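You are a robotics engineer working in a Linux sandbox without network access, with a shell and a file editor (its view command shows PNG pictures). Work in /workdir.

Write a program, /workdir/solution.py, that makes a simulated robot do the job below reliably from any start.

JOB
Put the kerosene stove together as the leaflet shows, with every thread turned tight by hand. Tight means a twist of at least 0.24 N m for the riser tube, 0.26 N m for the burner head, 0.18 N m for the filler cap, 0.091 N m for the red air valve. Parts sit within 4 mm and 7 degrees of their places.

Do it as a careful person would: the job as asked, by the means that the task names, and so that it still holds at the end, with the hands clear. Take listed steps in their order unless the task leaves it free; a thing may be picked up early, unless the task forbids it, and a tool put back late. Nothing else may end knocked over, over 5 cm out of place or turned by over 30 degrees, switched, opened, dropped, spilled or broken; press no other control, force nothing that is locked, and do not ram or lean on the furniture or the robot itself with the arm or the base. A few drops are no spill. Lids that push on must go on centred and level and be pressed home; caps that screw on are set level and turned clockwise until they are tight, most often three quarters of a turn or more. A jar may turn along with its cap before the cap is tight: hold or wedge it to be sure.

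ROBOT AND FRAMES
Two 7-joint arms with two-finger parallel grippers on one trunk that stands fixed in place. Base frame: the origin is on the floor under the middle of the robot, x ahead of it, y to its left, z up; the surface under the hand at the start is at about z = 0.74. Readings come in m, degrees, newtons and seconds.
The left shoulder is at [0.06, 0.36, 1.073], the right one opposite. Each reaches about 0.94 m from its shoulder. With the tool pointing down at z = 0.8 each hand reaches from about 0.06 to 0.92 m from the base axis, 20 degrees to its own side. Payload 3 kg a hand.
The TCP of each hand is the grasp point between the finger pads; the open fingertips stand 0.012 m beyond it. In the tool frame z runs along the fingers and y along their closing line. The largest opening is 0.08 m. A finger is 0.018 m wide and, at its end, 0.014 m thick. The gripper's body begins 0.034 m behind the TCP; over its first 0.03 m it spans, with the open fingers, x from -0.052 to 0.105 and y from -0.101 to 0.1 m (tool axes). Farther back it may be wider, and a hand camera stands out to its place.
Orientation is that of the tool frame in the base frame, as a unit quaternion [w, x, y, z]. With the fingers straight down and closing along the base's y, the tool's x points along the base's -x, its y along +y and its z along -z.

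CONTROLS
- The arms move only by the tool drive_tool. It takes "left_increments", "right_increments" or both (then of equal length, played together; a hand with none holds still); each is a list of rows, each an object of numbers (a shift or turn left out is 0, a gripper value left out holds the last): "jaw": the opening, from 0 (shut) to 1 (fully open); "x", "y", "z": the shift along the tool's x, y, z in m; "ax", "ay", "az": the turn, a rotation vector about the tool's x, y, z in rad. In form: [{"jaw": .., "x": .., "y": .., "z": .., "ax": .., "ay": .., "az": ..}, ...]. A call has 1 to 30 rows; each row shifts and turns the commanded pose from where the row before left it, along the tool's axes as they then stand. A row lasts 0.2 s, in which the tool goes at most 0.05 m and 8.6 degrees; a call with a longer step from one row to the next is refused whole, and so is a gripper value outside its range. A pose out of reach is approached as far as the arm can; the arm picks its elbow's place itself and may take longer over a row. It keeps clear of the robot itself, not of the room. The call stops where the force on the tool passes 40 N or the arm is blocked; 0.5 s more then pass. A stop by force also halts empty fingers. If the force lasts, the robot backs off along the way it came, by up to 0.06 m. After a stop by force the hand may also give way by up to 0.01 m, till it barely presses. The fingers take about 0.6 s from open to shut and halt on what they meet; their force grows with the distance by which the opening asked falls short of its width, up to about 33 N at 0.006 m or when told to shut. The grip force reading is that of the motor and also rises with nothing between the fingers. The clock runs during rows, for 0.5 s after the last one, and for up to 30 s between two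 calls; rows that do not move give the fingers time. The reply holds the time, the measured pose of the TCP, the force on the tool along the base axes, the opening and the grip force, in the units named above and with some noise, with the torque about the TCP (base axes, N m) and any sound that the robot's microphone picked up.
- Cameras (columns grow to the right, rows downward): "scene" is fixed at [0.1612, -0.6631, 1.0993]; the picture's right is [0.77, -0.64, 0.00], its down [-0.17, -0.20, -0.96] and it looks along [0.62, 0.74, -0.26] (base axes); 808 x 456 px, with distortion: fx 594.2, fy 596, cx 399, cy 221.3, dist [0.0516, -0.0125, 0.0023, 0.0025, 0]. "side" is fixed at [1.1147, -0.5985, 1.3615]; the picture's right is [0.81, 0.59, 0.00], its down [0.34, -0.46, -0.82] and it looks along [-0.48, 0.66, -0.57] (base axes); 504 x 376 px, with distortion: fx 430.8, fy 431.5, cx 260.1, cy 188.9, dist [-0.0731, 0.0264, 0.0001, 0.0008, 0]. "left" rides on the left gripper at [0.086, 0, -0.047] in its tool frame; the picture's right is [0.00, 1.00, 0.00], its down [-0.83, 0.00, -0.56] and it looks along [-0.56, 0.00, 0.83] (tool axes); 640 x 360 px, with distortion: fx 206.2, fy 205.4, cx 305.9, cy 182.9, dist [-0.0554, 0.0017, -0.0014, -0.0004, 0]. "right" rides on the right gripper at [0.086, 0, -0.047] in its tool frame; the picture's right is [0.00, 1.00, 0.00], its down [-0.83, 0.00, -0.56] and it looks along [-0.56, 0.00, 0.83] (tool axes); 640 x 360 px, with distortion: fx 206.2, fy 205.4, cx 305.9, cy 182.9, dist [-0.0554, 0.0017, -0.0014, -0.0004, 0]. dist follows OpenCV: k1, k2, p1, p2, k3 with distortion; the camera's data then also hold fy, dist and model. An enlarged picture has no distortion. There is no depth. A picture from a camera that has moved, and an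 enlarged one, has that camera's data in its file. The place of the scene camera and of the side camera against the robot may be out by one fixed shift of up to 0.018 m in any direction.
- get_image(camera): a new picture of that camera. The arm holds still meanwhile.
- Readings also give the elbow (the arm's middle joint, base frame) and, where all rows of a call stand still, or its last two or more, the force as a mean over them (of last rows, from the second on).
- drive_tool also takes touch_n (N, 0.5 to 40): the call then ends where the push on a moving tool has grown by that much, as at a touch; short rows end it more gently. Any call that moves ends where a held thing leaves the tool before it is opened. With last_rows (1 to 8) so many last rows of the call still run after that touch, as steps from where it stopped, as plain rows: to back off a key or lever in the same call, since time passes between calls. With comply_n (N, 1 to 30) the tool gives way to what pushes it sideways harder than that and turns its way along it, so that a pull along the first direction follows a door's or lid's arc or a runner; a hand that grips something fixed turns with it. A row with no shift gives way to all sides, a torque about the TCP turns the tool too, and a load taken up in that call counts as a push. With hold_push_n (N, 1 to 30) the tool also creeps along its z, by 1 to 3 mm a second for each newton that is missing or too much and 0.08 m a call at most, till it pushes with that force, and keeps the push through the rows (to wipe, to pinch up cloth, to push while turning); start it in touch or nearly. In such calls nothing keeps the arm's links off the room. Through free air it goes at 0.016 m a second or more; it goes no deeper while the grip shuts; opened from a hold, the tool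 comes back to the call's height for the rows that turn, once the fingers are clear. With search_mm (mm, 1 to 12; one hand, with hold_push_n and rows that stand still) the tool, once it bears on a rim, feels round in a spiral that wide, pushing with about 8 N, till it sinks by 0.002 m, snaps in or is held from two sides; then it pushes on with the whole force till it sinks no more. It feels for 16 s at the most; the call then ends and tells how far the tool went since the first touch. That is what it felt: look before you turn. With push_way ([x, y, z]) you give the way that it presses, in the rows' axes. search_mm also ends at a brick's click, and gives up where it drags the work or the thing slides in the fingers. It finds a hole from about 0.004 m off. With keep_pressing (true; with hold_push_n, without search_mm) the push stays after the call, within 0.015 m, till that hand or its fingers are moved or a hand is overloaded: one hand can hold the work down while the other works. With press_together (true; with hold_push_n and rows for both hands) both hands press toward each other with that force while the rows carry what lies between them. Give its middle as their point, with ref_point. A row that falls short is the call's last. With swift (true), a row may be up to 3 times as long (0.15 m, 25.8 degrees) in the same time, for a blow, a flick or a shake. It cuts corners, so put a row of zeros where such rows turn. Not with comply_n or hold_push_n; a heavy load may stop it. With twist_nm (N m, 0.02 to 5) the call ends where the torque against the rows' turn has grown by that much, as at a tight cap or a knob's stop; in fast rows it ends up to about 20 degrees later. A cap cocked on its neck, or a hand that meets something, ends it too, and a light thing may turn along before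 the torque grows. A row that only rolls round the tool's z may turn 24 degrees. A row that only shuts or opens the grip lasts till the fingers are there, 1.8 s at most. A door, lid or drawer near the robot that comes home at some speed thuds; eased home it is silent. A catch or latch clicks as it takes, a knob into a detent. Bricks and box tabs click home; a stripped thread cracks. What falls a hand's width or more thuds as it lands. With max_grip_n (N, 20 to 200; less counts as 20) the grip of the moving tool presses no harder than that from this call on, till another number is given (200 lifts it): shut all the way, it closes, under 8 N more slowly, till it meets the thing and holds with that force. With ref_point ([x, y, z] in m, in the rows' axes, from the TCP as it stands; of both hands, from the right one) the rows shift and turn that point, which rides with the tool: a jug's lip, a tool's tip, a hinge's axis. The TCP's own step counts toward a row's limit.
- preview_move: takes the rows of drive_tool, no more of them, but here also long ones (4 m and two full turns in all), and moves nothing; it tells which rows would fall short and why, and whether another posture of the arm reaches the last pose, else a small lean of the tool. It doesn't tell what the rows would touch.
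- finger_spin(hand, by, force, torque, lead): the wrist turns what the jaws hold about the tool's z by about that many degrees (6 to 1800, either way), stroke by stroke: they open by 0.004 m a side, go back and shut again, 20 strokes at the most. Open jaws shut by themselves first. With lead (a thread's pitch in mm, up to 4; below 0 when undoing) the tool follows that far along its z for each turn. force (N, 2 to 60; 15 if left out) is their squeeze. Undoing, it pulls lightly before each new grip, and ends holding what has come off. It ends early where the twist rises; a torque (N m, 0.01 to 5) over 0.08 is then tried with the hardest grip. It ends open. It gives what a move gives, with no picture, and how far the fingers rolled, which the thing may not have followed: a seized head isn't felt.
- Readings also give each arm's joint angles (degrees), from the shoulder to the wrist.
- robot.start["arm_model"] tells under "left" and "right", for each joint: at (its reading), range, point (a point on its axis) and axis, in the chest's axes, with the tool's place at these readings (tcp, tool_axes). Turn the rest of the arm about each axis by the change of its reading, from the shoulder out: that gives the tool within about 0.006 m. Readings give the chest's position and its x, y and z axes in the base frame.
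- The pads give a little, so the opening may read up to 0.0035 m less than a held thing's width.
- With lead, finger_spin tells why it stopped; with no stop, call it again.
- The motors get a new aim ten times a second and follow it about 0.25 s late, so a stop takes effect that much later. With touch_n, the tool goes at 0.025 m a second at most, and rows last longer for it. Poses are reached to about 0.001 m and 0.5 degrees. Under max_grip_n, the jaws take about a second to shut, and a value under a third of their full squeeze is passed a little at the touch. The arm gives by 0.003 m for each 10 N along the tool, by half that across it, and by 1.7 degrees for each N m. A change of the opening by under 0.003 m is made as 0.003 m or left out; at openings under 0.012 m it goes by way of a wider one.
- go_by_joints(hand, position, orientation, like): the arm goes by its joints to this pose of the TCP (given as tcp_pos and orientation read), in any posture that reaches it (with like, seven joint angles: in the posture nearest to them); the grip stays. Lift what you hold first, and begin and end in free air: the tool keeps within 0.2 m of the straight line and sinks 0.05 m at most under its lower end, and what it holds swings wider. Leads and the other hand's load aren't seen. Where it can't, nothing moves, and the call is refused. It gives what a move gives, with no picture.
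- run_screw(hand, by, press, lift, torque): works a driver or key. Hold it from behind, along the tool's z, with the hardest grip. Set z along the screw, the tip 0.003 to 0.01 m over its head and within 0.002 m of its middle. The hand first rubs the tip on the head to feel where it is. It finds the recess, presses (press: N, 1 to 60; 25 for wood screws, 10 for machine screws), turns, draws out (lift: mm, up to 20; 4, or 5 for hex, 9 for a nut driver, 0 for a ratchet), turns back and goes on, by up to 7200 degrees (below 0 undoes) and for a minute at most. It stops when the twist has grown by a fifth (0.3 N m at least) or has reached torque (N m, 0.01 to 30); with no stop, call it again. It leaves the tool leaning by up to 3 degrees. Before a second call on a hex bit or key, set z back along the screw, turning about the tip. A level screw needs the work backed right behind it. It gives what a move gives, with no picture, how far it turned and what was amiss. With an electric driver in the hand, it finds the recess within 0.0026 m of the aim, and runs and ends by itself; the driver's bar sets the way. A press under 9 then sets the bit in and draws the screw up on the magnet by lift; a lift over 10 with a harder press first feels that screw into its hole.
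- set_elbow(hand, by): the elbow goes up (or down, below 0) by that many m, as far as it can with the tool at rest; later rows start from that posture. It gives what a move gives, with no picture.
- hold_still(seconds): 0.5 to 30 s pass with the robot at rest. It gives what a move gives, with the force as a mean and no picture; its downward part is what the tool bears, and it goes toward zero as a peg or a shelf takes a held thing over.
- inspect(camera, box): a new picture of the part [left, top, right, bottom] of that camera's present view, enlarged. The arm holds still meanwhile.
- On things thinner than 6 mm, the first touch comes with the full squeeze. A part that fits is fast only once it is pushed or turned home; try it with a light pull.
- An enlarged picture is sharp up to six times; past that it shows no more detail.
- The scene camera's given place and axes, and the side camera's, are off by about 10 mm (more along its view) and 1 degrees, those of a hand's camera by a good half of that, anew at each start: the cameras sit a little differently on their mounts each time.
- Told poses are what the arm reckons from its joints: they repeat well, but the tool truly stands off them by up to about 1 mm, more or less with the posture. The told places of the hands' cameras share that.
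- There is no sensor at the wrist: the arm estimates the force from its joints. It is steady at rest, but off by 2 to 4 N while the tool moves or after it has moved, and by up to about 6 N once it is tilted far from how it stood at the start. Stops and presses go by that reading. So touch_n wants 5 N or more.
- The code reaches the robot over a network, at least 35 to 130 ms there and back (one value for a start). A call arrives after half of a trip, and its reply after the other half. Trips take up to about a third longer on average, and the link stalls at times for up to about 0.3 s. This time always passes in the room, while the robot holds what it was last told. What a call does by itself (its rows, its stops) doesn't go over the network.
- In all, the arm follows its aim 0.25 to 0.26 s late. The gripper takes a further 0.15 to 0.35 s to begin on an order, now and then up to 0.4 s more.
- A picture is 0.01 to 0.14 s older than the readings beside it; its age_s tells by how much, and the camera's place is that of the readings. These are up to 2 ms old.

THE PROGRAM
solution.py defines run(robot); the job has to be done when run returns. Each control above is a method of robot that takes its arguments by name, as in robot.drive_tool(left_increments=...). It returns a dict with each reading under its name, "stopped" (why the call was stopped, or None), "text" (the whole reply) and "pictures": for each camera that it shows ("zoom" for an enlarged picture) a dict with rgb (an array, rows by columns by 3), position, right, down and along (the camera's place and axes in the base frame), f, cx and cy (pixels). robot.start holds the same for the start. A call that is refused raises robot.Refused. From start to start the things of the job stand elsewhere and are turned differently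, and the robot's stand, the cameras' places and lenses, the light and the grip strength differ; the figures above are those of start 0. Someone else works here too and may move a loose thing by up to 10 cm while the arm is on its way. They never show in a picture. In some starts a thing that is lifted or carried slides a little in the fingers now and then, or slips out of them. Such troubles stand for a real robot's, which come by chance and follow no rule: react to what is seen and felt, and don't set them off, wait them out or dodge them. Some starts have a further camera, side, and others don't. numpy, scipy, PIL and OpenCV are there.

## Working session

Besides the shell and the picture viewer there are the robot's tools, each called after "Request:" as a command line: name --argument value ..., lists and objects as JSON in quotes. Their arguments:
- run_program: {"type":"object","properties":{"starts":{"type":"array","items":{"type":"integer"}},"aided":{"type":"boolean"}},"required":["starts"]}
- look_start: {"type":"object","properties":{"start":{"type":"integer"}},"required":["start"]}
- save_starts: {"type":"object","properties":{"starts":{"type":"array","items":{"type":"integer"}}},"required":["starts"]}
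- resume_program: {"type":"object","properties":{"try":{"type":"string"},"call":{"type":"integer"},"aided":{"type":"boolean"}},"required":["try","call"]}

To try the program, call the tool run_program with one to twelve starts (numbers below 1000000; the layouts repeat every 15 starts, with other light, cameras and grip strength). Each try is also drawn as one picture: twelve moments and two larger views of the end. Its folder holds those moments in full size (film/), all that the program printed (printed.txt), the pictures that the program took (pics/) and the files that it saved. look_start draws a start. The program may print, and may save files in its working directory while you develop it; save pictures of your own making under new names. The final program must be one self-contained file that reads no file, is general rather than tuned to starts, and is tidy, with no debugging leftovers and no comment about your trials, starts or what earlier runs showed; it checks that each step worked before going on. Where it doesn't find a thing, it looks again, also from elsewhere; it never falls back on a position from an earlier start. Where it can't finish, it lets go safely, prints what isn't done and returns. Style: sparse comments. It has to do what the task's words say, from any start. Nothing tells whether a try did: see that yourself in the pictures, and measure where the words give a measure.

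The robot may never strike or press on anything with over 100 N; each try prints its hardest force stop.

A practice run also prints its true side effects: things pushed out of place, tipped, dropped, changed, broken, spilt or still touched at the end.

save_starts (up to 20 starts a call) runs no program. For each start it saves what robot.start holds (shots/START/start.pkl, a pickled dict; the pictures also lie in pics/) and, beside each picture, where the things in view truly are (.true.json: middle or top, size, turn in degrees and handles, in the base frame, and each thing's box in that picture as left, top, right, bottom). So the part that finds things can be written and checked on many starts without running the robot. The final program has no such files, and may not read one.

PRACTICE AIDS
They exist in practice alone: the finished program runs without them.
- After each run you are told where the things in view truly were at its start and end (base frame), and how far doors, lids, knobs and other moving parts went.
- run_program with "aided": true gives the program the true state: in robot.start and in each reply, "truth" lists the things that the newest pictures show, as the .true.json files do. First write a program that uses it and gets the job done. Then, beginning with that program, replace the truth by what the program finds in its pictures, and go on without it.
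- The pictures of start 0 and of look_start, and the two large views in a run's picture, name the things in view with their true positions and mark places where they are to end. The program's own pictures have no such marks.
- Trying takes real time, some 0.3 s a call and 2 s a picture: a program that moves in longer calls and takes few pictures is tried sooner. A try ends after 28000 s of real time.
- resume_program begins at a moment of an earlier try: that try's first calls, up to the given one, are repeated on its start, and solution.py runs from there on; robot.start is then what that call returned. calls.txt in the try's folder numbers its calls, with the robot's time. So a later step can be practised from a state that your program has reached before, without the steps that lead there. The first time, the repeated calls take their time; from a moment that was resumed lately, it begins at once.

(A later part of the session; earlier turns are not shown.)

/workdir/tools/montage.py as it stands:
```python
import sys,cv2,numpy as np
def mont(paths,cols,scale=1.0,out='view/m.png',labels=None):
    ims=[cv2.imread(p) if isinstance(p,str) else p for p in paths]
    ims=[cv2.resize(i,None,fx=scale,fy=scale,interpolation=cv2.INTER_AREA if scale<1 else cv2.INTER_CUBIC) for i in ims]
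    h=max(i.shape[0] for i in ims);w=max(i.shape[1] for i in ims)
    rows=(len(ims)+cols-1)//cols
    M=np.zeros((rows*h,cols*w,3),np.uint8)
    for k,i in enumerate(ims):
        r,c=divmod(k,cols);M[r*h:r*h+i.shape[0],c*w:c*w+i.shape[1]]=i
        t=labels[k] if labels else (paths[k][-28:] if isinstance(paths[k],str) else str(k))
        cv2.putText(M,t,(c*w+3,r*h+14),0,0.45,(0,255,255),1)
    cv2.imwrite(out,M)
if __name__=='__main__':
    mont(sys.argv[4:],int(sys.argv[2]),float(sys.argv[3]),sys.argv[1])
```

```bash
cd /workdir; cat src/a_geom.py src/b_models.py
```

```text
"""Assembles the kerosene stove in the order of its leaflet.

Every part has a 3-D model. The hand cameras are calibrated on the fingers, parts are found by
colour and measured by fitting their models to the edges in enlarged pictures. Grasps and paths
are chosen with a model of the arms and of the things on the table.
"""
import itertools

import cv2
import numpy as np
from scipy.spatial import ConvexHull
from scipy.spatial.transform import Rotation

MM = 1e-3
DEG = np.pi / 180
EX, EY, EZ = np.eye(3)
EYE = np.eye(4)


# ---------------------------------------------------------------- poses

def norm(v):
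    return np.linalg.norm(v, axis=-1)


def unit(v):
    v = np.asarray(v, float)
    return v / np.maximum(norm(v), 1e-12)[..., None]


def rot(vector):
    return cv2.Rodrigues(np.asarray(vector, float))[0]


def rotvec(R):
    return Rotation.from_matrix(R).as_rotvec()


def pose(p=(0, 0, 0), R=None):
    T = np.eye(4)
    T[:3, 3] = p
    if R is not None:
        T[:3, :3] = R
    return T


def inv(T):
    return pose(-T[:3, :3].T @ T[:3, 3], T[:3, :3].T)


def apply(T, points):
    return np.asarray(points) @ T[:3, :3].T + T[:3, 3]


def shifted(T, by):
    return pose(T[:3, 3] + by, T[:3, :3])


def turned(T, vector, about):
    R = rot(vector)
    return pose(about + R @ (T[:3, 3] - about), R @ T[:3, :3])


def spin(angle):
    return pose(R=rot(EZ * angle))


def lift(z):
    return pose(EZ * z)


def angle_between(a, b):
    return np.arctan2(norm(np.cross(a, b)), np.dot(a, b))


def swing(a, b):
    """The least rotation that takes direction a to b, as a vector."""
    axis = np.cross(a, b)
    if norm(axis) < 1e-9:
        axis = np.cross(a, [0.36, 0.48, 0.8])
    return unit(axis) * angle_between(a, b)


def heading(v):
    return np.arctan2(v[1], v[0])


def bearing(angle):
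    return np.array([np.cos(angle), np.sin(angle), 0.0])


def wrap(angle, period=2 * np.pi):
    return (angle + period / 2) % period - period / 2


# ---------------------------------------------------------------- shapes

class Lathe:
    """Solid of revolution. The profile (r, z in mm) runs outward, up and inward again."""

    def __init__(self, paint, profile, T=EYE):
        self.paint, self.T = paint, T
        self.a = np.array(profile, float) * MM
        self.b = np.roll(self.a, -1, 0)
        step = self.b - self.a
        self.length = norm(step)
        self.n = unit(step[:, ::-1] * [1, -1])
        self.real = self.a[:, 0] + self.b[:, 0] > 0
        z = self.a[:, 1]
        self.centre = apply(T, EZ * (z.min() + z.max()) / 2)
        self.radius = np.hypot(self.a[:, 0].max(), np.ptp(z) / 2)

    def edges(self, eye, step):
        """Points, tangents and outward directions of the creases and outlines that face the eye."""
        eye = apply(inv(self.T), eye)
        count = np.where(self.a[:, 0] > 0, np.clip(self.a[:, 0] * 2 * np.pi / step, 12, 160), 0).astype(int)
        i = np.repeat(np.arange(len(count)), count)
        phi = np.concatenate([np.arange(n) * 2 * np.pi / max(n, 1) for n in count])
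        points, before, after = (revolve(v, phi) for v in (self.a[i], self.n[i - 1], self.n[i]))
        front = [((eye - points) * n).sum(1) > 0 for n in (before, after)]
        sharp = (before * after).sum(1) < np.cos(24 * DEG)
        keep = (front[0] != front[1]) | (front[0] & sharp)
        rims = points, revolve(np.array([[1.0, 0.0]]), phi + np.pi / 2), unit(before + after), keep

        j = np.flatnonzero(self.real & (np.abs(self.n[:, 0]) > 0.05))
        count = np.clip(np.round(self.length[j] / step), 1, 60).astype(int)
        along = np.concatenate([(np.arange(n) + 0.5) / n for n in count])[:, None]
        j = np.repeat(j, count)
        a, n, d = self.a[j], self.n[j], (self.b - self.a)[j]
        cos = (n[:, 0] * a[:, 0] - n[:, 1] * (eye[2] - a[:, 1])) / (n[:, 0] * max(norm(eye[:2]), 1e-9))
        sides = []
        for sign in (-1, 1):
            phi = heading(eye) + sign * np.arccos(np.clip(cos, -1, 1))
            sides.append((revolve(a + along * d, phi), unit(revolve(d, phi)), revolve(n, phi), np.abs(cos) < 1))
        points, tangents, outward, keep = map(np.concatenate, zip(rims, *sides))
        R = self.T[:3, :3]
        return apply(self.T, points), tangents @ R.T, outward @ R.T, keep

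    def hit(self, origins, rays):
        """Distance along each ray to the surface, infinite where it misses."""
        o, d = apply(inv(self.T), origins), rays @ self.T[:3, :3]
        a, span = self.a[self.real], (self.b - self.a)[self.real]
        dz = np.where(np.abs(span[:, 1]) < 2e-6, 2e-6, span[:, 1])
        slope, z = span[:, 0] / dz, o[:, 2:] - a[:, 1]
        r, dr = a[:, 0] + slope * z, slope * d[:, 2:]
        A = (d[:, :2] ** 2).sum(1)[:, None] - dr ** 2
        B = (o[:, :2] * d[:, :2]).sum(1)[:, None] - r * dr
        C = (o[:, :2] ** 2).sum(1)[:, None] - r ** 2
        best = np.full(len(o), np.inf)
        with np.errstate(all='ignore'):
            root = np.sqrt(B * B - A * C)
            for t in ((-B - root) / A, (-B + root) / A):
                part = (z + t * d[:, 2:]) / dz
                best = np.minimum(best, np.where((t > 0) & (part >= 0) & (part <= 1), t, np.inf).min(1))
        return best

    def cloud(self, step):
        out = []
        for a, b, length in zip(self.a[self.real], self.b[self.real], self.length[self.real]):
            for p in np.linspace(a, b, int(length / step) + 1, endpoint=False):
                out.append(revolve(p[None], np.linspace(0, 2 * np.pi, int(p[0] * 2 * np.pi / step) + 4)[:-1]))
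        return apply(self.T, np.concatenate(out))


def revolve(rz, phi):
    return np.stack([rz[:, 0] * np.cos(phi), rz[:, 0] * np.sin(phi), rz[:, 1] + 0 * phi], 1)


class Convex:
    """Convex solid round some corners (mm)."""

    def __init__(self, paint, corners, T=EYE):
        self.paint = paint
        self.corners = apply(T, np.array(corners, float) * MM)
        self.hull = ConvexHull(self.corners)
        self.planes = self.hull.equations
        self.creases = sorted((*sorted(np.delete(self.hull.simplices[i], k)), i, j)
                              for i, row in enumerate(self.hull.neighbors) for k, j in enumerate(row)
                              if i < j and self.planes[i, :3] @ self.planes[j, :3] < 0.99)
        self.centre = self.corners.mean(0)
        self.radius = norm(self.corners - self.centre).max()

    def edges(self, eye, step):
        p, q, i, j = np.array(self.creases).T
        count = np.clip(np.round(norm(self.corners[q] - self.corners[p]) / step), 1, 60).astype(int)
        along = np.concatenate([(np.arange(n) + 0.5) / n for n in count])[:, None]
        p, q, i, j = (np.repeat(v, count) for v in (p, q, i, j))
        d = self.corners[q] - self.corners[p]
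        front = self.planes[:, :3] @ eye + self.planes[:, 3] > 0
        return self.corners[p] + along * d, unit(d), unit(self.planes[i, :3] + self.planes[j, :3]), front[i] | front[j]

    def hit(self, origins, rays):
        rate, height = rays @ self.planes[:, :3].T, origins @ self.planes[:, :3].T + self.planes[:, 3]
        t = -height / np.where(np.abs(rate) < 1e-12, 1e-12, rate)
        enter, leave = np.where(rate < 0, t, -np.inf).max(1), np.where(rate >= 0, t, np.inf).min(1)
        return np.where((enter < leave) & (leave > 0), np.maximum(enter, 0), np.inf)

    def cloud(self, step):
        out = []
        for triangle in self.corners[self.hull.simplices]:
            n = int(norm(triangle - np.roll(triangle, 1, 0)).max() / step) + 1
            out.append(np.array([(i, j, n - i - j) for i in range(n + 1) for j in range(n + 1 - i)]) / n @ triangle)
        return thin(np.concatenate(out), step * 0.7)


def block(paint, xs, ys, zs, T=EYE):
    return Convex(paint, list(itertools.product(xs, ys, zs)), T)


def thin(points, step):
    return points[np.unique(np.round(points / step).astype(int), axis=0, return_index=True)[1]]


class Model:
    """A rigid thing. Its origin is the middle of its foot and its z is its axis."""

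    def __init__(self, *solids, folds=0):
        self.solids, self.folds = solids, folds
        self.points = None

    def edges(self, eye, step):
        return map(np.concatenate, zip(*(s.edges(eye, step) for s in self.solids)))

    def hit(self, origins, rays):
        """For each ray the distance to the model and the number of the solid that it meets."""
        origins = np.broadcast_to(origins, rays.shape)
        distance, which = np.full(len(rays), np.inf), np.full(len(rays), -1)
        for k, solid in enumerate(self.solids):
            near = np.flatnonzero(norm(np.cross(solid.centre - origins, rays)) < solid.radius)
            if len(near):
                t = solid.hit(origins[near], rays[near])
                closer = t < distance[near]
                distance[near[closer]], which[near[closer]] = t[closer], k
        return distance, which

    @property
    def cloud(self):
        if self.points is None:
            self.points = thin(np.concatenate([s.cloud(3.5 * MM) for s in self.solids]), 2.5 * MM)
        return self.points

    @property
    def centre(self):
        return (self.cloud.min(0) + self.cloud.max(0)) / 2

    @property
    def radius(self):
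        return norm(self.cloud - self.centre).max()


# ---------------------------------------------------------------- the stove and the hand (mm)

TABLE = 0.74
SOCKETS = [pose(bearing(a * DEG) * 88.2 * MM) @ lift(75.6 * MM) for a in (30, 150, 270)]
NECK = pose(bearing(210 * DEG) * 54.2 * MM) @ lift(100.7 * MM)
PUMP = spin(330 * DEG) @ pose([83.4 * MM, 0, 111.1 * MM], rot(EY * 40 * DEG))
BOSS = lift(88.8 * MM)


def mouth(outer, inner, depth):
    return [(outer, -0.6), (outer - 0.6, 0), (inner, 0), (inner, -depth), (0, -depth)]


def capped(radius, height, bevel):
    return [(radius, height - bevel), (radius - bevel, height)]


TANK = Model(
    Lathe('brass', [(0, 14), (75, 14), (77.7, 14.7), (79.3, 16.4), (79.9, 19), (79.9, 58.2), (79.2, 60.9), (77.4, 63.2),
                    (74.9, 64.9), (68, 69), (60, 72.8), (45, 76.6), (30, 79.6), (13, 81.3), (0, 81.5)]),
    Lathe('brass', [(0, -10), (14, -10), (14, 0), (4.55, 0), *capped(4.55, 10.9, 0.9), (0, 10.9)], BOSS),
    Lathe('brass', [(0, -35), (11.45, -35), *mouth(11.45, 7.66, 22)], NECK),
    Lathe('brass', [(0, -60), (10.4, -60), *mouth(10.4, 7.25, 38)], PUMP),
    *(Lathe('brass', [(0, -75.6), (9.6, -75.6), (9.6, -71.6), (8.45, -66.6), *mouth(8.45, 4.72, 28)], T) for T in SOCKETS),
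    folds=1)
STRAINER = Model(
    Lathe('black', [(0, 0), (7.05, 0), (7.05, 14), (0, 14)]),
    Lathe('grey', [(0, 14), (10.5, 14), (10.5, 23), (7.5, 23), (7.5, 22.9), (0, 22.9)]))
FILLER_CAP = Model(
    Lathe('brass', [(12, 0), (16.35, 0), *capped(16.35, 24, 1.5), (2.35, 24), *capped(2.35, 32, 0.7), (0, 32), (0, 20), (12, 20)]))
VALVE = Model(
    Lathe('red', [(2.8, 0), (5.8, 0), (5.8, 9), (2.8, 9)]),
    *(Convex('red', [(x, y, z) for y in (-1.75, 1.75) for x, z in ((4, 0.4), (13.8, 8.8), (13.9, 13), (9.1, 15.7), (4, 6.6))],
             spin(a)) for a in (0, np.pi)),
    folds=2)
PLUNGER = Model(
    Lathe('brown', [(0, 0), (5.3, 0), (6.85, 1.5), (6.85, 32), (0, 32)]),
    Lathe('brass', [(0, 32), (12, 32), (12, 40.1), (2.45, 40.1), (2.45, 50), (0, 50)]),
    Lathe('black', [(0, 50), (6.5, 50), (9.45, 52.2), (9.45, 61.8), (7, 65.1), (0, 65.1)]))
RISER = Model(
    Lathe('brass', [(5.1, 0), (12.2, 0), (12.9, 0.7), (12.9, 14.4), (12.3, 14.8), (12.9, 15.2), (12.9, 26.2), (3.9, 26.2),
                    *capped(3.9, 41.2, 1), (0, 41.2), (0, 14), (5.1, 14)]))
SPIRIT_CUP = Model(Lathe('copper', [(4.6, 0), (25.1, 0), (25.1, 12), (22.5, 12), (22.5, 2.9), (4.6, 2.9)]))
BURNER = Model(
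    Lathe('brown', [(4.5, 0), (9.3, 0), (9.3, 30), (29.1, 30), (29.1, 33), (23.55, 33), *capped(23.55, 44, 1.5), (15.5, 44),
                    *capped(15.5, 50, 1.5), (0, 50), (0, 14), (4.5, 14)]),
    Lathe('brass', [(0, 50), (6.1, 50), *capped(6.1, 60, 1.2), (0, 60)]))
INNER_CAP = Model(Lathe('grey', [(6.8, 0), (10.5, 0), *capped(10.5, 15.1, 1.5), (0, 15.1), (0, 12), (6.8, 12)]))
OUTER_CAP = Model(Lathe('black', [(16.3, 0), (19.7, 0), *capped(19.7, 27, 1.55), (0, 27), (0, 24), (16.3, 24)]))
WIND_GUARD = Model(Lathe('blue', [(25.2, 0), (28.7, 0), *capped(28.7, 33.9, 0.6), (25.2, 33.9)]))
LEG = Model(
    Lathe('steel', [(0, 0), (4.6, 0), (4.6, 146), (7.5, 149.8), (7.5, 153), (2.96, 153), (2.96, 158), (0.9, 162), (0, 162)]))
PAN_RING = Model(
    Lathe('black', [(60.1, 0), (78.1, 0), (78.1, 9.6), (60.1, 9.6)]),
    *(Lathe('black', [(4.3, 0), (12.9, 0), (12.9, 9.5), (4.3, 9.5)], pose(T[:3, 3] * [1, 1, 0])) for T in SOCKETS),
    *(block('black', (36.5, 76), (-2.9, 2.9), (2.3, 14.6), spin(a * DEG)) for a in (90, 210, 330)),
    folds=3)


def fingers(opening):
    """Both fingers in the tool's frame."""
    sections = ([(8.76, -6.57, 0, 9.41), (8.76, 8.42, 0, 9.41), (7.63, 9.55, 0, 9.41)],
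                [(8.79, -6.57, 9.41, 14.44), (8.79, 8.42, 9.41, 14.18), (7.66, 9.55, 9.41, 14.18)],
                [(8.87, -6.57, 7.71, 15.4), (10.69, -27, 19.48, 27.21)])
    return Model(*(Convex('black', [(s * x, y, z) for x, z, *ys in section for y in ys for s in (-1, 1)],
                          spin(a) @ pose(EY * opening / 2)) for section in sections for a in (0, np.pi)), folds=1)
```

```bash
cd /workdir; cat src/c_vision.py src/e_kin.py; cat tools/lib.py; cat dev/x_base.py
```

```text
# ---------------------------------------------------------------- measuring in pictures

MOUNT = pose([0.086, 0, -0.047], np.array([EY, -unit([0.8275, 0, 0.5614]), unit([-0.5614, 0, 0.8275])]).T)
WAYS = 8


class View:
    """A picture with its camera. `mount` is the true place of a hand camera on its tool."""

    def __init__(self, picture, mount=MOUNT):
        axes = Rotation.from_matrix(np.array([picture[k] for k in ('right', 'down', 'along')]).T).as_matrix()
        self.tool = pose(picture['position'], axes) @ inv(MOUNT)
        self.T = self.tool @ mount
        self.rgb = np.ascontiguousarray(picture['rgb'][..., :3])
        self.size = np.array(self.rgb.shape[1::-1])
        self.f = np.array([picture['f'], picture.get('fy', picture['f'])], float)
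        self.c = np.array([picture['cx'], picture['cy']], float)
        self.dist = np.array(picture.get('dist', np.zeros(5)), float)
        self.slopes = self.maps = None

    @property
    def eye(self):
        return self.T[:3, 3]

    def project(self, points):
        return lens_project(apply(inv(self.T), points), self.f, self.c, self.dist)

    def rays(self, pixels):
        K = np.array([[self.f[0], 0, self.c[0]], [0, self.f[1], self.c[1]], [0, 0, 1]])
        flat = cv2.undistortPoints(np.asarray(pixels, float).reshape(-1, 1, 2), K, self.dist)[:, 0]
        return unit(np.c_[flat, np.ones(len(flat))]) @ self.T[:3, :3].T

    def on_level(self, pixels, z):
        rays = self.rays(pixels)
        return self.eye + rays * ((z - self.eye[2]) / np.minimum(rays[:, 2], -1e-3))[:, None]

    def inside(self, pixels, margin=3):
        return ((pixels > margin) & (pixels < self.size - 1 - margin)).all(-1)

    def pixel_size(self, point):
        return max(abs((point - self.eye) @ self.T[:3, 2]), 0.02) / self.f[0]

    def gradients(self):
        if self.slopes is None:
            r, g, b = cv2.split((self.rgb.astype(np.float32) / 255) ** 0.75 * 255)
            planes = [cv2.GaussianBlur(p, (0, 0), s) for p, s in
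                      (((r + g + b) / 3, 0.9), ((r - g) * 0.9, 1.3), ((r + g - 2 * b) * 0.4, 1.3))]
            self.slopes = [cv2.Sobel(cv2.merge(planes), cv2.CV_32F, dx, 1 - dx, scale=1 / 8) for dx in (1, 0)]
            self.grain = max(0.8, 2.2 * float(np.percentile(norm(self.slopes[0][::3, ::3]), 40)))
        return self.slopes

    def strength(self, ridge):
        ridge = np.maximum(ridge, 0)
        return ridge / (ridge + self.grain)

    def edge_maps(self, blur):
        """For each direction a map of how near a sharp edge across it is, less the clutter round about."""
        if self.maps is None:
            gx, gy = self.gradients()
            self.maps = []
            for k in range(WAYS):
                c, s = np.float32(np.cos(k * np.pi / WAYS)), np.float32(np.sin(k * np.pi / WAYS))
                across, along = norm(gx * c + gy * s), norm(gy * c - gx * s)
                self.maps.append(self.strength(across - cv2.GaussianBlur(across, (0, 0), 3) - 0.7 * along - 0.2 * self.grain))
        near = [cv2.GaussianBlur(m, (0, 0), blur) for m in self.maps]
        return np.array([(m - 0.7 * cv2.GaussianBlur(m, (0, 0), 3 * blur + 2)) * blur for m in near])

    def crossings(self, pixels, normals, reach):
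        """The three strongest edges along each normal: their offsets and strengths."""
        s = np.arange(-reach - 5, reach + 5.1, 0.5)
        tangents = normals[:, ::-1] * [1, -1]
        slopes = [0, 0]
        for aside in (-1.5, 0, 1.5):
            at = ((pixels + aside * tangents)[:, None] + s[:, None] * normals[:, None]).astype(np.float32)
            for k, g in enumerate(self.gradients()):
                slopes[k] = slopes[k] + cv2.remap(g, at, None, cv2.INTER_LINEAR, borderMode=cv2.BORDER_REPLICATE) / 3
        across, along = (norm(slopes[0] * v[:, :1, None] + slopes[1] * v[:, 1:, None]) for v in (normals, tangents))
        ridge = across - cv2.GaussianBlur(across, (31, 1), 6, sigmaY=0.01)
        left, mid, right = ridge[:, :-2], ridge[:, 1:-1], ridge[:, 2:]
        peak = (mid > left) & (mid >= right) & (np.abs(s[1:-1]) <= reach)
        strength = peak * self.strength(mid - 0.5 * along[:, 1:-1] - 0.2 * self.grain)
        offset = s[1:-1] + 0.25 * (left - right) / np.minimum(left - 2 * mid + right, -1e-9) * peak
        best = np.argsort(-strength, 1)[:, :3]
        return np.take_along_axis(offset, best, 1), np.take_along_axis(strength, best, 1)


def lens_project(local, f, c, dist):
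    depth = np.maximum(local[..., 2], 1e-3)
    x, y = local[..., 0] / depth, local[..., 1] / depth
    if dist.any():
        r2 = np.minimum(x * x + y * y, 5.0)
        g = 1 + dist[0] * r2 + dist[1] * r2 ** 2
        x, y = (x * g + 2 * dist[2] * x * y + dist[3] * (r2 + 2 * x * x),
                y * g + dist[2] * (r2 + 2 * y * y) + 2 * dist[3] * x * y)
    return np.stack([x, y], -1) * f + c


def hidden(points, eye, things):
    rays = unit(eye - points)
    out = np.zeros(len(points), bool)
    for model, T in things:
        out |= model.hit(apply(inv(T), points), rays @ T[:3, :3])[0] < norm(eye - points)
    return out


def outline(view, model, T, others=(), spacing=5):
    """The model's visible edge points, with their pixels and their normals in the picture."""
    step = spacing * view.pixel_size(apply(T, model.centre))
    points, tangents, outward, keep = model.edges(apply(inv(T), view.eye), step)
    points, tangents, outward = apply(T, points[keep]), tangents[keep] @ T[:3, :3].T, outward[keep] @ T[:3, :3].T
    pixels = view.project(points)
    keep = view.inside(pixels) & (points[:, 2] > -1)
    keep[keep] = ~hidden(points[keep] + 0.15 * MM * outward[keep], view.eye, [(model, T), *others])
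    points, pixels = points[keep], pixels[keep]
    along = unit(view.project(points + 0.1 * MM * tangents[keep]) - pixels)
    return points, pixels, along[:, ::-1] * [1, -1]


def search(view, model, T, shifts, others=(), blur=2.0, maps=None):
    """How well the model's edges fit the picture at each of the shifts."""
    points, _, normals = outline(view, model, T, others)
    if len(points) < 10:
        return np.zeros(len(shifts))
    some = slice(None, None, len(points) // 250 + 1)
    way = np.round(np.arctan2(normals[some, 1], normals[some, 0]) * WAYS / np.pi).astype(int) % WAYS
    maps = view.edge_maps(blur) if maps is None else maps
    scores = []
    for part in np.array_split(shifts, len(shifts) // 2000 + 1):
        pixels = view.project(points[some] + part[:, None])
        u, v = np.moveaxis(np.clip(np.round(pixels), 0, view.size - 1).astype(int), -1, 0)
        scores.append((maps[way, v, u] * view.inside(pixels, 0)).mean(1))
    return np.concatenate(scores)


def grid(reach, step, axes=np.eye(3)):
    ticks = [np.arange(-int(r / step), int(r / step) + 1) * step for r in reach]
    return np.stack(np.meshgrid(*ticks, indexing='ij'), -1).reshape(-1, 3) @ axes.T


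def refine(views, model, T, slack, others=(), axes=np.eye(3), prior=None, widths=(3, 2, 1.3, 1)):
    """Fits the pose to the edges. `slack`: how far it may shift along and turn about the axes, from the prior."""
    prior = T if prior is None else prior
    about = apply(prior, model.centre)
    stiffness = np.diag(1 / np.asarray(slack, float) ** 2)
    quality = 0.0
    for width in widths:
        rows, centre = [], apply(T, model.centre)
        for view in views:
            points, pixels, normals = outline(view, model, T, others)
            if len(points) >= 10:
                grad = np.stack([((view.project(points + 1e-5 * a) - pixels) * normals).sum(1) / 1e-5 for a in np.eye(3)], 1)
                rows.append((np.c_[grad @ axes, np.cross(points - centre, grad) @ axes],
                             *view.crossings(pixels, normals, 3 * width + 1)))
        if not rows:
            return T, 0.0
        J, offsets, strengths = map(np.concatenate, zip(*rows))
        drift = np.r_[(centre - about) @ axes, rotvec(T[:3, :3] @ prior[:3, :3].T) @ axes]
        x = np.zeros(6)
        for _ in range(5):
            like = strengths * np.exp(-0.5 * ((offsets - (J @ x)[:, None]) / width) ** 2)
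            like /= like.sum(1, keepdims=True) + 0.25
            weight = min(1.0, 120 * len(rows) / len(J)) / width ** 2
            x = np.linalg.solve(weight * (J.T * like.sum(1)) @ J + stiffness,
                                weight * J.T @ (like * offsets).sum(1) - stiffness @ drift)
        quality = (strengths * np.exp(-0.5 * ((offsets - (J @ x)[:, None]) / 1.2) ** 2)).max(1).mean()
        T = shifted(turned(T, axes @ x[3:], centre), axes @ x[:3])
    return T, float(quality)


def locate(views, model, guesses, reach, slack, others=(), axes=np.eye(3), tries=3):
    """Searches round the guessed poses, then refines the best matches."""
    size = min(v.pixel_size(apply(guesses[0], model.centre)) for v in views)
    cells = np.prod([2 * r / size for r in reach if r > 0]) ** (1 / np.count_nonzero(reach))
    blur = float(np.clip(cells / (70 if np.count_nonzero(reach) < 3 else 22), 1.5, 6))
    shifts = grid(reach, blur * size, axes)
    maps = [v.edge_maps(blur) for v in views]
    found = []
    for guess in guesses:
        scores = sum(search(v, model, guess, shifts, others, maps=m) for v, m in zip(views, maps))
        for _ in range(tries):
            k = scores.argmax()
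            found.append((scores[k], shifted(guess, shifts[k])))
            scores[norm(shifts - shifts[k]) < 3.5 * blur * size] = -1
    found.sort(key=lambda f: -f[0])
    widths = (max(2.5, 1.3 * blur), 2, 1.3, 1)
    return max((refine(views, model, T, slack, others, axes, widths=widths) for _, T in found[:tries]), key=lambda f: f[1])


# ---------------------------------------------------------------- the arm's kinematics

DOWN = np.diag([-1.0, 1.0, -1.0])
EASY_POSTURE = np.array([0, 35, 0, 90, 0, 60, -45]) * DEG
POSTURE_WEIGHT = np.array([0.0, 0.0, 1.0, 0.0, 0.5, 0.0, 0.0])


def aimed(yaw, pitch=0.0):
    """Tool axes, fingers down. The camera faces `yaw`; a positive pitch leans the fingers that way."""
    return rot(EZ * yaw) @ DOWN @ rot(-EY * pitch)


class Chain:
    """The joints of one arm. All methods take many postures at once."""

    def __init__(self, told, chest):
        self.zero = np.array(told['at']) * DEG
        self.points = apply(chest, told['point'])
        self.axes = unit(told['axis']) @ chest[:3, :3].T
        self.tool = chest @ pose(told['tcp'], Rotation.from_matrix(np.array(told['tool_axes']).T).as_matrix())
        self.low, self.high = np.array(told['range']).T * DEG + np.array([[4 * DEG], [-4 * DEG]])
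        self.low[[3, 5]] = np.maximum(self.low[[3, 5]], [29 * DEG, 12 * DEG])  # stay off the stretched elbow and wrist
        self.shoulder = self.points[1]

    def forward(self, q):
        """Tool poses, and the points and axes of the joints."""
        R, p = np.tile(np.eye(3), (len(q), 1, 1)), np.zeros((len(q), 3))
        points, axes = [], []
        for k, (point, axis) in enumerate(zip(self.points, self.axes)):
            points.append(p + R @ point)
            axes.append(R @ axis)
            K, a = np.cross(np.eye(3), axis), (q[:, k] - self.zero[k])[:, None, None]
            R = R @ (np.eye(3) + np.sin(a) * K + (1 - np.cos(a)) * (K @ K))
            p = points[-1] - R @ point
        T = np.tile(EYE, (len(q), 1, 1))
        T[:, :3, :3], T[:, :3, 3] = R, p
        return T @ self.tool, np.stack(points, 1), np.stack(axes, 1)

    def follow(self, goals, q, rounds=25, ease=0.0):
        """Postures near q that reach the goals, and whether they do."""
        q = np.array(q)
        for k in range(rounds + 1):
            T, points, axes = self.forward(q)
            miss = np.c_[goals[:, :3, 3] - T[:, :3, 3], 0.3 * rotvec(goals[:, :3, :3] @ T[:, :3, :3].transpose(0, 2, 1))]
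            if k == rounds or (not ease and np.abs(miss).max() < 0.05 * MM):
                return q, norm(miss) < 0.7 * MM
            J = np.concatenate([np.cross(axes, T[:, None, :3, 3] - points), 0.3 * axes], 2)
            miss *= np.minimum(1, 0.1 / np.maximum(norm(miss), 1e-9))[:, None]
            crowded = np.maximum(self.low + 0.3 - q, 0) - np.maximum(q - self.high + 0.3, 0)
            wish = (POSTURE_WEIGHT * (EASY_POSTURE - q) + 6 * crowded) * ease * (k < rounds - 8)
            free = np.ones_like(q)
            for _ in range(2):
                Jf = J * free[..., None]
                rest = miss - np.einsum('nji,nj->ni', Jf, wish)
                push = np.linalg.solve(Jf.transpose(0, 2, 1) @ Jf + 1e-4 * np.eye(6), rest[..., None])
                step = (Jf @ push)[..., 0] + wish * free
                free = free * ~(((q <= self.low) & (step < 0)) | ((q >= self.high) & (step > 0)))
            q = np.clip(q + step * np.minimum(1, 0.35 / np.maximum(np.abs(step).max(1), 1e-9))[:, None], self.low, self.high)

    def solve(self, goals):
        """Easy postures for the goals, and whether they reach them."""
        goals = np.asarray(goals)
        q = np.tile(EASY_POSTURE, (len(goals), 1))
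        wrist = goals[:, :3, 3] - 0.2 * goals[:, :3, 2] - self.shoulder
        ahead = self.forward(q[:1])[0][0, :3, 3] - self.shoulder
        q[:, 0] += np.sign(self.axes[0, 2]) * wrap(heading(wrist.T) - heading(ahead))
        T, _, axes = self.forward(q)
        twist = Rotation.from_matrix(T[:, :3, :3].transpose(0, 2, 1) @ goals[:, :3, :3]).as_quat()
        q[:, 6] += wrap(2 * np.arctan2(twist[:, 2], twist[:, 3])) * np.sign(axes[0, 6] @ T[0, :3, 2])
        return self.follow(goals, np.clip(q, self.low, self.high), 32, 0.15)

    def strain(self, q):
        """Zero for a comfortable posture, about one at a joint's end."""
        slack = np.minimum(q - self.low, self.high - q)
        return (np.maximum(1 - slack / (22 * DEG), 0) ** 2).sum(-1)
import pickle,sys,os,glob,json
sys.path.insert(0,'/workdir/tools')
from montage import mont
def load_src(g,upto='z'):
    for f in sorted(glob.glob('/workdir/src/*.py')):
        if os.path.basename(f)[0]<=upto: exec(compile(open(f).read(),f,'exec'),g)
load_src(globals(),os.environ.get('UPTO','y'))
np.set_printoptions(precision=2,suppress=True,linewidth=170)
def shots(run):
    S=pickle.load(open(f'{run}/shots.pkl','rb'))
    for s in S:
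        if s['rgb'].ndim<3: s['rgb']=cv2.imdecode(s['rgb'],1)
    return S
def overlay(view,things,others=(),k=1,crop=None,gamma=0.75,spacing=4):
    im=(255*(view.rgb[:,:,::-1]/255.)**gamma).astype('uint8')
    im=cv2.resize(im,None,fx=k,fy=k,interpolation=cv2.INTER_CUBIC); allp=[]
    for i,(m,T) in enumerate(things):
        _,px,_=outline(view,m,T,[t for j,t in enumerate(things) if j!=i]+list(others),spacing); allp.append(px)
        for u,v in (px+0.5)*k-0.5: cv2.circle(im,(int(round(u*4)),int(round(v*4))),4,[(255,0,255),(0,255,0),(0,255,255)][i%3],-1,cv2.LINE_AA,2)
    if crop:
        px=allp[0]
        if len(px)==0: return cv2.resize(im,(crop,crop))
        c=((px.min(0)+px.max(0))/2+0.5)*k; w=int(np.ptp(px,axis=0).max()*k*1.15)+8
        im=cv2.resize(cv2.getRectSubPix(im,(w,w),(float(c[0]),float(c[1]))),(crop,crop),interpolation=cv2.INTER_AREA)
    return im
def cropped(view,things,size=380,others=(),gamma=0.75):
    _,px,_=outline(view,*things[0])
    k=1 if len(px)==0 else float(np.clip(size/(np.ptp(px,axis=0).max()*1.15+4),0.5,6))
    return overlay(view,things,others,k,size,gamma,spacing=max(1.5,9/k))
def param_fit(items,p,sig,widths=(4,3,2,1.3,1,1),say=True):
    """items(p) -> list of (view, camT, model, T, others); p dict of params; sig dict of prior sigmas"""
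    keys=list(sig); p0=dict(p); p=dict(p)
    def geom(p,fix=None):
        out=[]
        for n,(view,camT,model,T,others) in enumerate(items(p)):
            view.T=camT
            step=fix[n][0] if fix else 4*view.pixel_size(apply(T,model.solids[0].centre))
            P,tg,ow,keep=model.edges(apply(inv(T),view.eye),step)
            P=apply(T,P); px=view.project(P)
            if fix:
                out.append(px[fix[n][1]] if len(px)==len(fix[n][1]) else None); continue
            keep=keep&view.inside(px)
            keep[keep]=~hidden(P[keep]+0.15e-3*ow[keep]@T[:3,:3].T,view.eye,[(model,T),*others])
            al=unit(view.project(P[keep]+1e-4*tg[keep]@T[:3,:3].T)-px[keep])
            out.append((step,keep,px[keep],al[:,::-1]*[1,-1],view))
        return out
    for w in widths:
        G=geom(p); cr=[g[4].crossings(g[2],g[3],3*w+1) if len(g[2]) else (np.zeros((0,3)),)*2 for g in G]
        off=np.concatenate([c[0] for c in cr]); st=np.concatenate([c[1] for c in cr]); J=[]
        for k in keys:
            e=sig[k]*1e-4; q=dict(p); q[k]+=e
            J.append(np.concatenate([((a-g[2])*g[3]).sum(1)/e if a is not None else np.zeros(len(g[2])) for a,g in zip(geom(q,G),G)]))
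        J=np.array(J).T; K=np.diag([1/sig[k]**2 for k in keys]); dr=np.array([p[k]-p0[k] for k in keys]); x=np.zeros(len(keys))
        for _ in range(6):
            L=st*np.exp(-.5*((off-(J@x)[:,None])/w)**2); L/=L.sum(1,keepdims=True)+.25
            H=.3/w**2*(J.T*L.sum(1))@J+K; x=np.linalg.solve(H,.3/w**2*J.T@(L*off).sum(1)-K@dr)
        for k,d in zip(keys,x): p[k]+=d
    sd=np.sqrt(np.diag(np.linalg.inv(H)))
    qs=[(c[1]*np.exp(-.5*(c[0]/1.2)**2)).max(1).mean() if len(c[0]) else 0 for c in cr]
    if say: print(', '.join(f'{k}={p[k]:.2f}'+(f'({s:.1f})' if s>0.15 else '') for k,s in zip(keys,sd))); print('q',np.array(qs))
    geom(p)
    return p
import numpy as np, cv2, pickle, time, os
from scipy.spatial.transform import Rotation as Rot
def q2R(q): return Rot.from_quat([q[1],q[2],q[3],q[0]]).as_matrix()
def R2q(R):
    q=Rot.from_matrix(R).as_quat(); return [q[3],q[0],q[1],q[2]]
def rv(v): return Rot.from_rotvec(v).as_matrix()
DOWN=np.diag([-1.,1,-1])
def ori(yaw=0,pitch=0,roll=0):
    return rv([0,0,np.radians(yaw)])@DOWN@rv([0,-np.radians(pitch),0])@rv([np.radians(roll),0,0])
class X:
    def __init__(s,robot):
        s.r=robot; s.st=dict(robot.start); s.shots=[]
    def call(s,name,**k):
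        r=getattr(s.r,name)(**k); s.st.update({a:b for a,b in r.items() if a!='pictures'}); return r
    def pose(s,h): return np.array(s.st[h+'_tcp_pos']),q2R(s.st[h+'_orientation'])
    def rows(s,h,p1,R1,step=0.045,rot=8.0,jaw=None):
        p0,R0=s.pose(h); p1=np.array(p1,float)
        w=Rot.from_matrix(R0.T@R1).as_rotvec()
        n=int(max(1,np.ceil(np.linalg.norm(p1-p0)/step),np.ceil(np.degrees(np.linalg.norm(w))/rot)))
        out=[]
        for i in range(n):
            d=(R0@rv(w*i/n)).T@((p1-p0)/n)
            row=dict(x=d[0],y=d[1],z=d[2],ax=w[0]/n,ay=w[1]/n,az=w[2]/n)
            if jaw is not None: row['jaw']=jaw
            out.append({a:float(b) for a,b in row.items()})
        return out
    def move(s,h,p1,R1=None,step=0.045,rot=8.0,jaw=None,say=True,**k):
        if R1 is None: R1=s.pose(h)[1]
        rows=s.rows(h,p1,R1,step,rot,jaw)
        for i in range(0,len(rows),30):
            r=s.call('drive_tool',**{h+'_increments':rows[i:i+30]},**k)
            if r['stopped']: break
        p,R=s.pose(h)
        if say: print('move',h,np.round(p1,4),'err mm',np.round((p-p1)*1e3,1),'deg %.2f'%np.degrees(np.linalg.norm(Rot.from_matrix(R.T@R1).as_rotvec())),'q',s.st[h+'_joint angles'],'F',s.st[h+'_ft_force'],r['stopped'] or '', list(r['pictures']))
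        return r
    def jaw(s,h,w,**k):
        r=s.call('drive_tool',**{h+'_increments':[dict(jaw=w/0.08)]},**k); print('jaw',w,s.st[h+'_opening'],s.st[h+'_grip_force'],r['stopped'] or ''); return r
    def keep(s,r,h,tag):
        for c,p in r['pictures'].items():
            if c in (h,'zoom'):
                d=dict(p); d['tag']=tag; d['hand']=h; d['cam']=c; d['truth']=r.get('truth')
                if h in('left','right'): d['tp'],d['tR']=s.pose(h); d['opening']=s.st[h+'_opening']; d['q']=s.st[h+'_joint angles']
                d['rgb']=cv2.imencode('.png',d['rgb'])[1]
                s.shots.append(d); return p
    def full(s,h,tag=''): return s.keep(s.call('get_image',camera=h),h,tag)
    def zoom(s,h,P,k,tag=''):
        c=s.r.start['pictures'][h] if not hasattr(s,'c0') else s.c0[h]
        if h in('left','right'):
            p,R=s.pose(h); v=R.T@(np.array(P)-p)-[0.086,0,-0.047]; v=np.array([[0,1,0],[-0.8275,0,-0.5614],[-0.5614,0,0.8275]])@v
        else: v=np.array([c['right'],c['down'],c['along']])@(np.array(P)-c['position'])
        x,y=v[:2]/v[2]; r2=x*x+y*y; g=1+c['dist'][0]*r2+c['dist'][1]*r2*r2
        u,vv=c['cx']+c['f']*x*g,c['cy']+c['fy']*y*g
        H,W=c['rgb'].shape[:2]; w,hh=W/k,H/k
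        x0=min(max(0,u-w/2),W-w); y0=min(max(0,vv-hh/2),H-hh)
        return s.keep(s.call('inspect',camera=h,box=[x0,y0,x0+w,y0+hh]),h,tag)
    def save(s): pickle.dump(s.shots,open('shots.pkl','wb'))
CAM=np.array([0.086,0,-0.047]); ALONG=np.array([-0.5614,0,0.8275])
def still(x,h,n=3): return x.call('drive_tool',**{h+'_increments':[dict(x=0.0)]*n})
def look(x,h,P,yaw,pitch,d,size,tag,below=15):
    R=ori(yaw,pitch); ray=R@rv([0,-np.radians(below),0])@ALONG
    c=np.array(P)-ray*d; p=c-R@CAM
    low=min((p+R@[a,b,z])[2] for a in(-0.052,0.105) for b in (-0.1,0.1) for z in(-0.034,-0.064))
    print(tag,'tcp',np.round(p,3),'lowest body',round(low,3))
    x.move(h,p,R,say=False); still(x,h)
    e=np.linalg.norm(x.pose(h)[0]-p)
    if e>0.003: print('   short',e)
    x.zoom(h,P,min(6,max(1.0,360/206*d/size)),tag)
```

View /workdir/start0/pics/000_side.png

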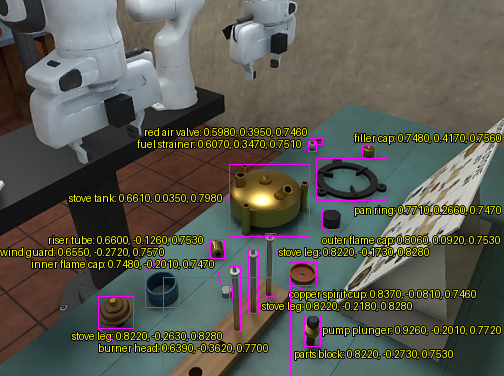

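View /workdir/start0/pics/000_scene.png

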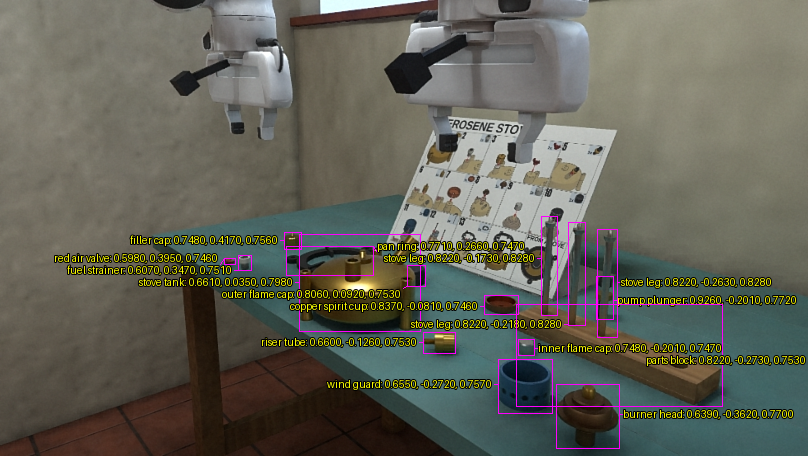

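```bash
cd /workdir; ls shots/0 shots/0/pics; python3 -c "
import json
t=json.load(open('shots/0/pics/000_scene.true.json')) if __import__('os').path.exists('shots/0/pics/000_scene.true.json') else None
print(json.dumps(t)[:4000])
"; cat dev/e3.py; cat dev/m_fing.py
```

```text
shots/0:
pics
start.pkl

shots/0/pics:
000_left.json
000_left.png
000_left.true.json
000_right.json
000_right.png
000_right.true.json
000_scene.json
000_scene.png
000_scene.true.json
000_side.json
000_side.png
000_side.true.json
{"time_s": 0.0, "things": [{"name": "stove tank", "centre": [0.661, 0.035, 0.798], "size": [0.172, 0.178, 0.117], "yaw": 9.0, "tilt": 0, "foot_top_z": [0.74, 0.857], "box": [299, 234, 420, 331]}, {"name": "fuel strainer", "centre": [0.607, 0.347, 0.751], "size": [0.021, 0.021, 0.023], "yaw": -23.0, "tilt": 0, "foot_top_z": [0.74, 0.763], "box": [238, 255, 251, 270]}, {"name": "pump plunger", "centre": [0.926, -0.201, 0.772], "size": [0.024, 0.024, 0.065], "yaw": -29.0, "tilt": 0, "foot_top_z": [0.74, 0.805], "box": [596, 276, 613, 319]}, {"name": "copper spirit cup", "centre": [0.837, -0.081, 0.746], "size": [0.05, 0.05, 0.012], "yaw": -127.0, "tilt": 0, "foot_top_z": [0.74, 0.752], "box": [484, 295, 518, 314]}, {"name": "inner flame cap", "centre": [0.748, -0.201, 0.747], "size": [0.021, 0.021, 0.015], "yaw": -142.0, "tilt": 0, "foot_top_z": [0.74, 0.755], "box": [518, 339, 534, 355]}, {"name": "outer flame cap", "centre": [0.806, 0.092, 0.753], "size": [0.039, 0.039, 0.027], "yaw": 67.0, "tilt": 0, "foot_top_z": [0.74, 0.767], "box": [407, 265, 425, 286]}, {"name": "wind guard", "centre": [0.655, -0.272, 0.757], "size": [0.057, 0.057, 0.034], "yaw": 46.0, "tilt": 0, "foot_top_z": [0.74, 0.774], "box": [498, 359, 552, 413]}, {"name": "stove leg", "centre": [0.822, -0.173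, 0.828], "size": [0.015, 0.015, 0.162], "yaw": -90.0, "tilt": 0, "foot_top_z": [0.747, 0.909], "box": [541, 216, 557, 315]}, {"name": "stove leg", "centre": [0.822, -0.218, 0.828], "size": [0.015, 0.015, 0.162], "yaw": -90.0, "tilt": 0, "foot_top_z": [0.747, 0.909], "box": [568, 222, 585, 325]}, {"name": "stove leg", "centre": [0.822, -0.263, 0.828], "size": [0.015, 0.015, 0.162], "yaw": -90.0, "tilt": 0, "foot_top_z": [0.747, 0.909], "box": [597, 229, 617, 337]}, {"name": "pan ring", "centre": [0.771, 0.266, 0.747], "size": [0.178, 0.178, 0.015], "yaw": 103.0, "tilt": 0, "foot_top_z": [0.74, 0.755], "box": [286, 246, 373, 275]}, {"name": "filler cap", "centre": [0.748, 0.417, 0.756], "size": [0.033, 0.033, 0.032], "yaw": -87.0, "tilt": 0, "foot_top_z": [0.74, 0.772], "box": [284, 232, 301, 249]}, {"name": "red air valve", "centre": [0.598, 0.395, 0.746], "size": [0.028, 0.012, 0.016], "yaw": 83.0, "tilt": 90, "foot_top_z": [0.74, 0.752], "box": [224, 258, 235, 264]}, {"name": "riser tube", "centre": [0.66, -0.126, 0.753], "size": [0.026, 0.026, 0.041], "yaw": 138.0, "tilt": 90, "foot_top_z": [0.74, 0.766], "box": [423, 332, 455, 353]}, {"name": "burner head", "centre": [0.639, -0.362, 0.77], "size": [0.058, 0.058, 0.06], "yaw": 11.0, "tilt": 0, "foot_top_z": [0.74, 0.8], "box": [556, 384, 619, 448]}, {"name": "parts block", "centre": [0.822, -0.273, 0.753], "size": [0.25, 0.06, 0.026], "yaw": -90.0, "tilt": 0, "foot_top_z": [0.74, 0.766], "box": [516, 304, 722, 406]}]}
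def run(robot):
    x=X(robot); d=robot.start; h='left'
    c=Chain(d['arm_model'][h],pose(d['chest position'],np.array(d['chest axes']).T))
    P=lambda: np.array(x.st[h+'_tcp_pos'])
    def joints(T):
        q,ok=c.solve([T]); t=x.st['clock']
        r=x.call('go_by_joints',hand=h,position=T[:3,3].tolist(),orientation=R2q(T[:3,:3]),like=(q[0]/DEG).tolist())
        print('gbj',ok,np.round(q[0]/DEG,1),x.st[h+'_joint angles'],np.round((P()-T[:3,3])*1e3,1),round(x.st['clock']-t,1),r['stopped'],r['text'].split('clock')[0])
    joints(pose([0.68,0.45,0.95],aimed(-2.0,0.2)))
    joints(pose([0.72,0.40,0.95],aimed(1.5,0.0)))
    joints(pose([0.70,0.44,0.90],aimed(0,0.0)))
    p0=P()
    for i in range(8): x.call('drive_tool',left_increments=[dict(y=0.0002)]); print(np.round((P()-p0)*1e3,1),end=' ')
    print()
    rng=np.random.default_rng(0)
    for mode in('plain','wait','dither','slow'):
        cmd=np.zeros(3); E=[]
        p0=P(); R=x.pose(h)[1]
        for i in range(8):
            t=rng.uniform(-.01,.01,3); dl=t-cmd; cmd=t
            rows=[dl]
            if mode=='slow': rows=[dl/6]*6
            if mode=='wait': rows+=[np.zeros(3)]*10
            if mode=='dither':
                o=[a*1e-3*np.array([np.cos(k*2.1),np.sin(k*2.1),0]) for k,a in enumerate(np.linspace(1.5,0,12))]; rows+=list(np.diff([np.zeros(3)]+o,axis=0))
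            x.call('drive_tool',left_increments=[dict(zip('xyz',map(float,r))) for r in rows]); E.append((R.T@(P()-p0)-cmd)*1e3)
        print(mode,np.round(np.array(E).T,1).tolist(),np.round(np.std(E,0),2))
    x.move(h,[0.70,0.44,0.765],ori(0),jaw=0.3)
    r=x.move(h,[0.70,0.44,0.74],ori(0),step=0.002,touch_n=6); print(r['text'][:500])
    r=x.call('hold_still',seconds=1); print(P(),x.st['left_ft_force'])
    x.call('drive_tool',left_increments=[dict(z=-0.02)]); print(P(),x.st['left_ft_force'])
    x.move(h,[0.70,0.44,0.95],ori(0))
    joints(pose([0.7287,0.0203,0.93],aimed(-60*DEG)))
    x.jaw(h,0.045); x.call('hold_still',seconds=1); print(x.st['left_ft_force'])
    x.move(h,[0.7287,0.0203,0.835],step=.02); x.call('hold_still',seconds=1); print(x.st['left_ft_force'],x.st['left_wrist_torque'])
    x.jaw(h,0)
    x.move(h,[0.7287,0.0203,0.85],step=.003); x.call('hold_still',seconds=1); print(x.st['left_ft_force'],x.st['left_wrist_torque'])
    x.zoom('scene',[0.7287,0.0203,0.85],2.5)
    x.move(h,[0.70,0.09,0.85],ori(0),step=.01,rot=4); x.call('hold_still',seconds=1); print(x.st['left_ft_force'],x.st['left_wrist_torque'])
    x.zoom('scene',[0.70,0.09,0.85],2.5)
    r=x.move(h,[0.70,0.09,0.832],step=.002); x.call('hold_still',seconds=1); print(x.st['left_ft_force'],x.st['left_wrist_torque'])
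    x.jaw(h,0.045); x.move(h,[0.70,0.09,0.98]); x.save()
exec(open('dev/m_tank.py').read().split("if __name__")[0])
PT=pickle.load(open('dev/p_tank.pkl','rb'))
def fingers(p,op):
    s=[]
    for a in (0,180):
        T=spin(a*DEG)@pose([0,op/2,0])
        s.append(Convex('x',[(sg*x,y,z) for sg in(-1,1) for y in(p['y0'],p['py']) for x,z in((p['px'],p['z0']),(p['px'],p['z1']-p['ch']),(p['px']-p['ch'],p['z1']))],T))
        s.append(Convex('x',[(sg*x,y,z) for sg in(-1,1) for x,z,ys in((p['cx'],p['z0'],(p['py'],p['cy0'])),(p['cx'],p['z1']-p['ch'],(p['py'],p['cy1'])),(p['cx']-p['ch'],p['z1'],(p['py'],p['cy1']))) for y in ys],T))
        s.append(Convex('x',[(sg*x,y,z) for sg in(-1,1) for x,z,ys in((p['sx'],p['z0'],(p['s0'],p['s1'])),(p['sx2'],-27,(p['s2'],p['s3']))) for y in ys],T))
    return Model(*s)
p=dict(y0=0.2,py=9.3,px=8.9,z0=-6.2,z1=11,ch=1,cx=8.9,cy0=14.6,cy1=14.2,sx=9.3,sx2=10.4,s0=8.3,s1=15.8,s2=18,s3=26)
sig={k:.7 for k in p}; sig['ch']=.1; sig['s2']=sig['s3']=2
for c in('left','right'):
    for i in range(6): p[f'{c}{i}']=PT[f'{c}{i}']; sig[f'{c}{i}']=.5 if i<3 else .1
ids=list(range(10))
for i in ids: V[i].tool=EYE
def items(p): return [(V[i],camT(p,S[i]['hand'],V[i]),fingers(p,round(S[i]['opening'],2)),EYE,[]) for i in ids]
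p=param_fit(items,p,sig,(6,5,4,3,2,2,1.3,1,1))
print([round(PT[f'{c}{i}'],2) for c in('left','right') for i in range(6)])
mont([overlay(V[i],[(fingers(p,round(S[i]['opening'],2)),EYE)],spacing=7) for i in (1,4,8)],3,1,'view/m.png')
```

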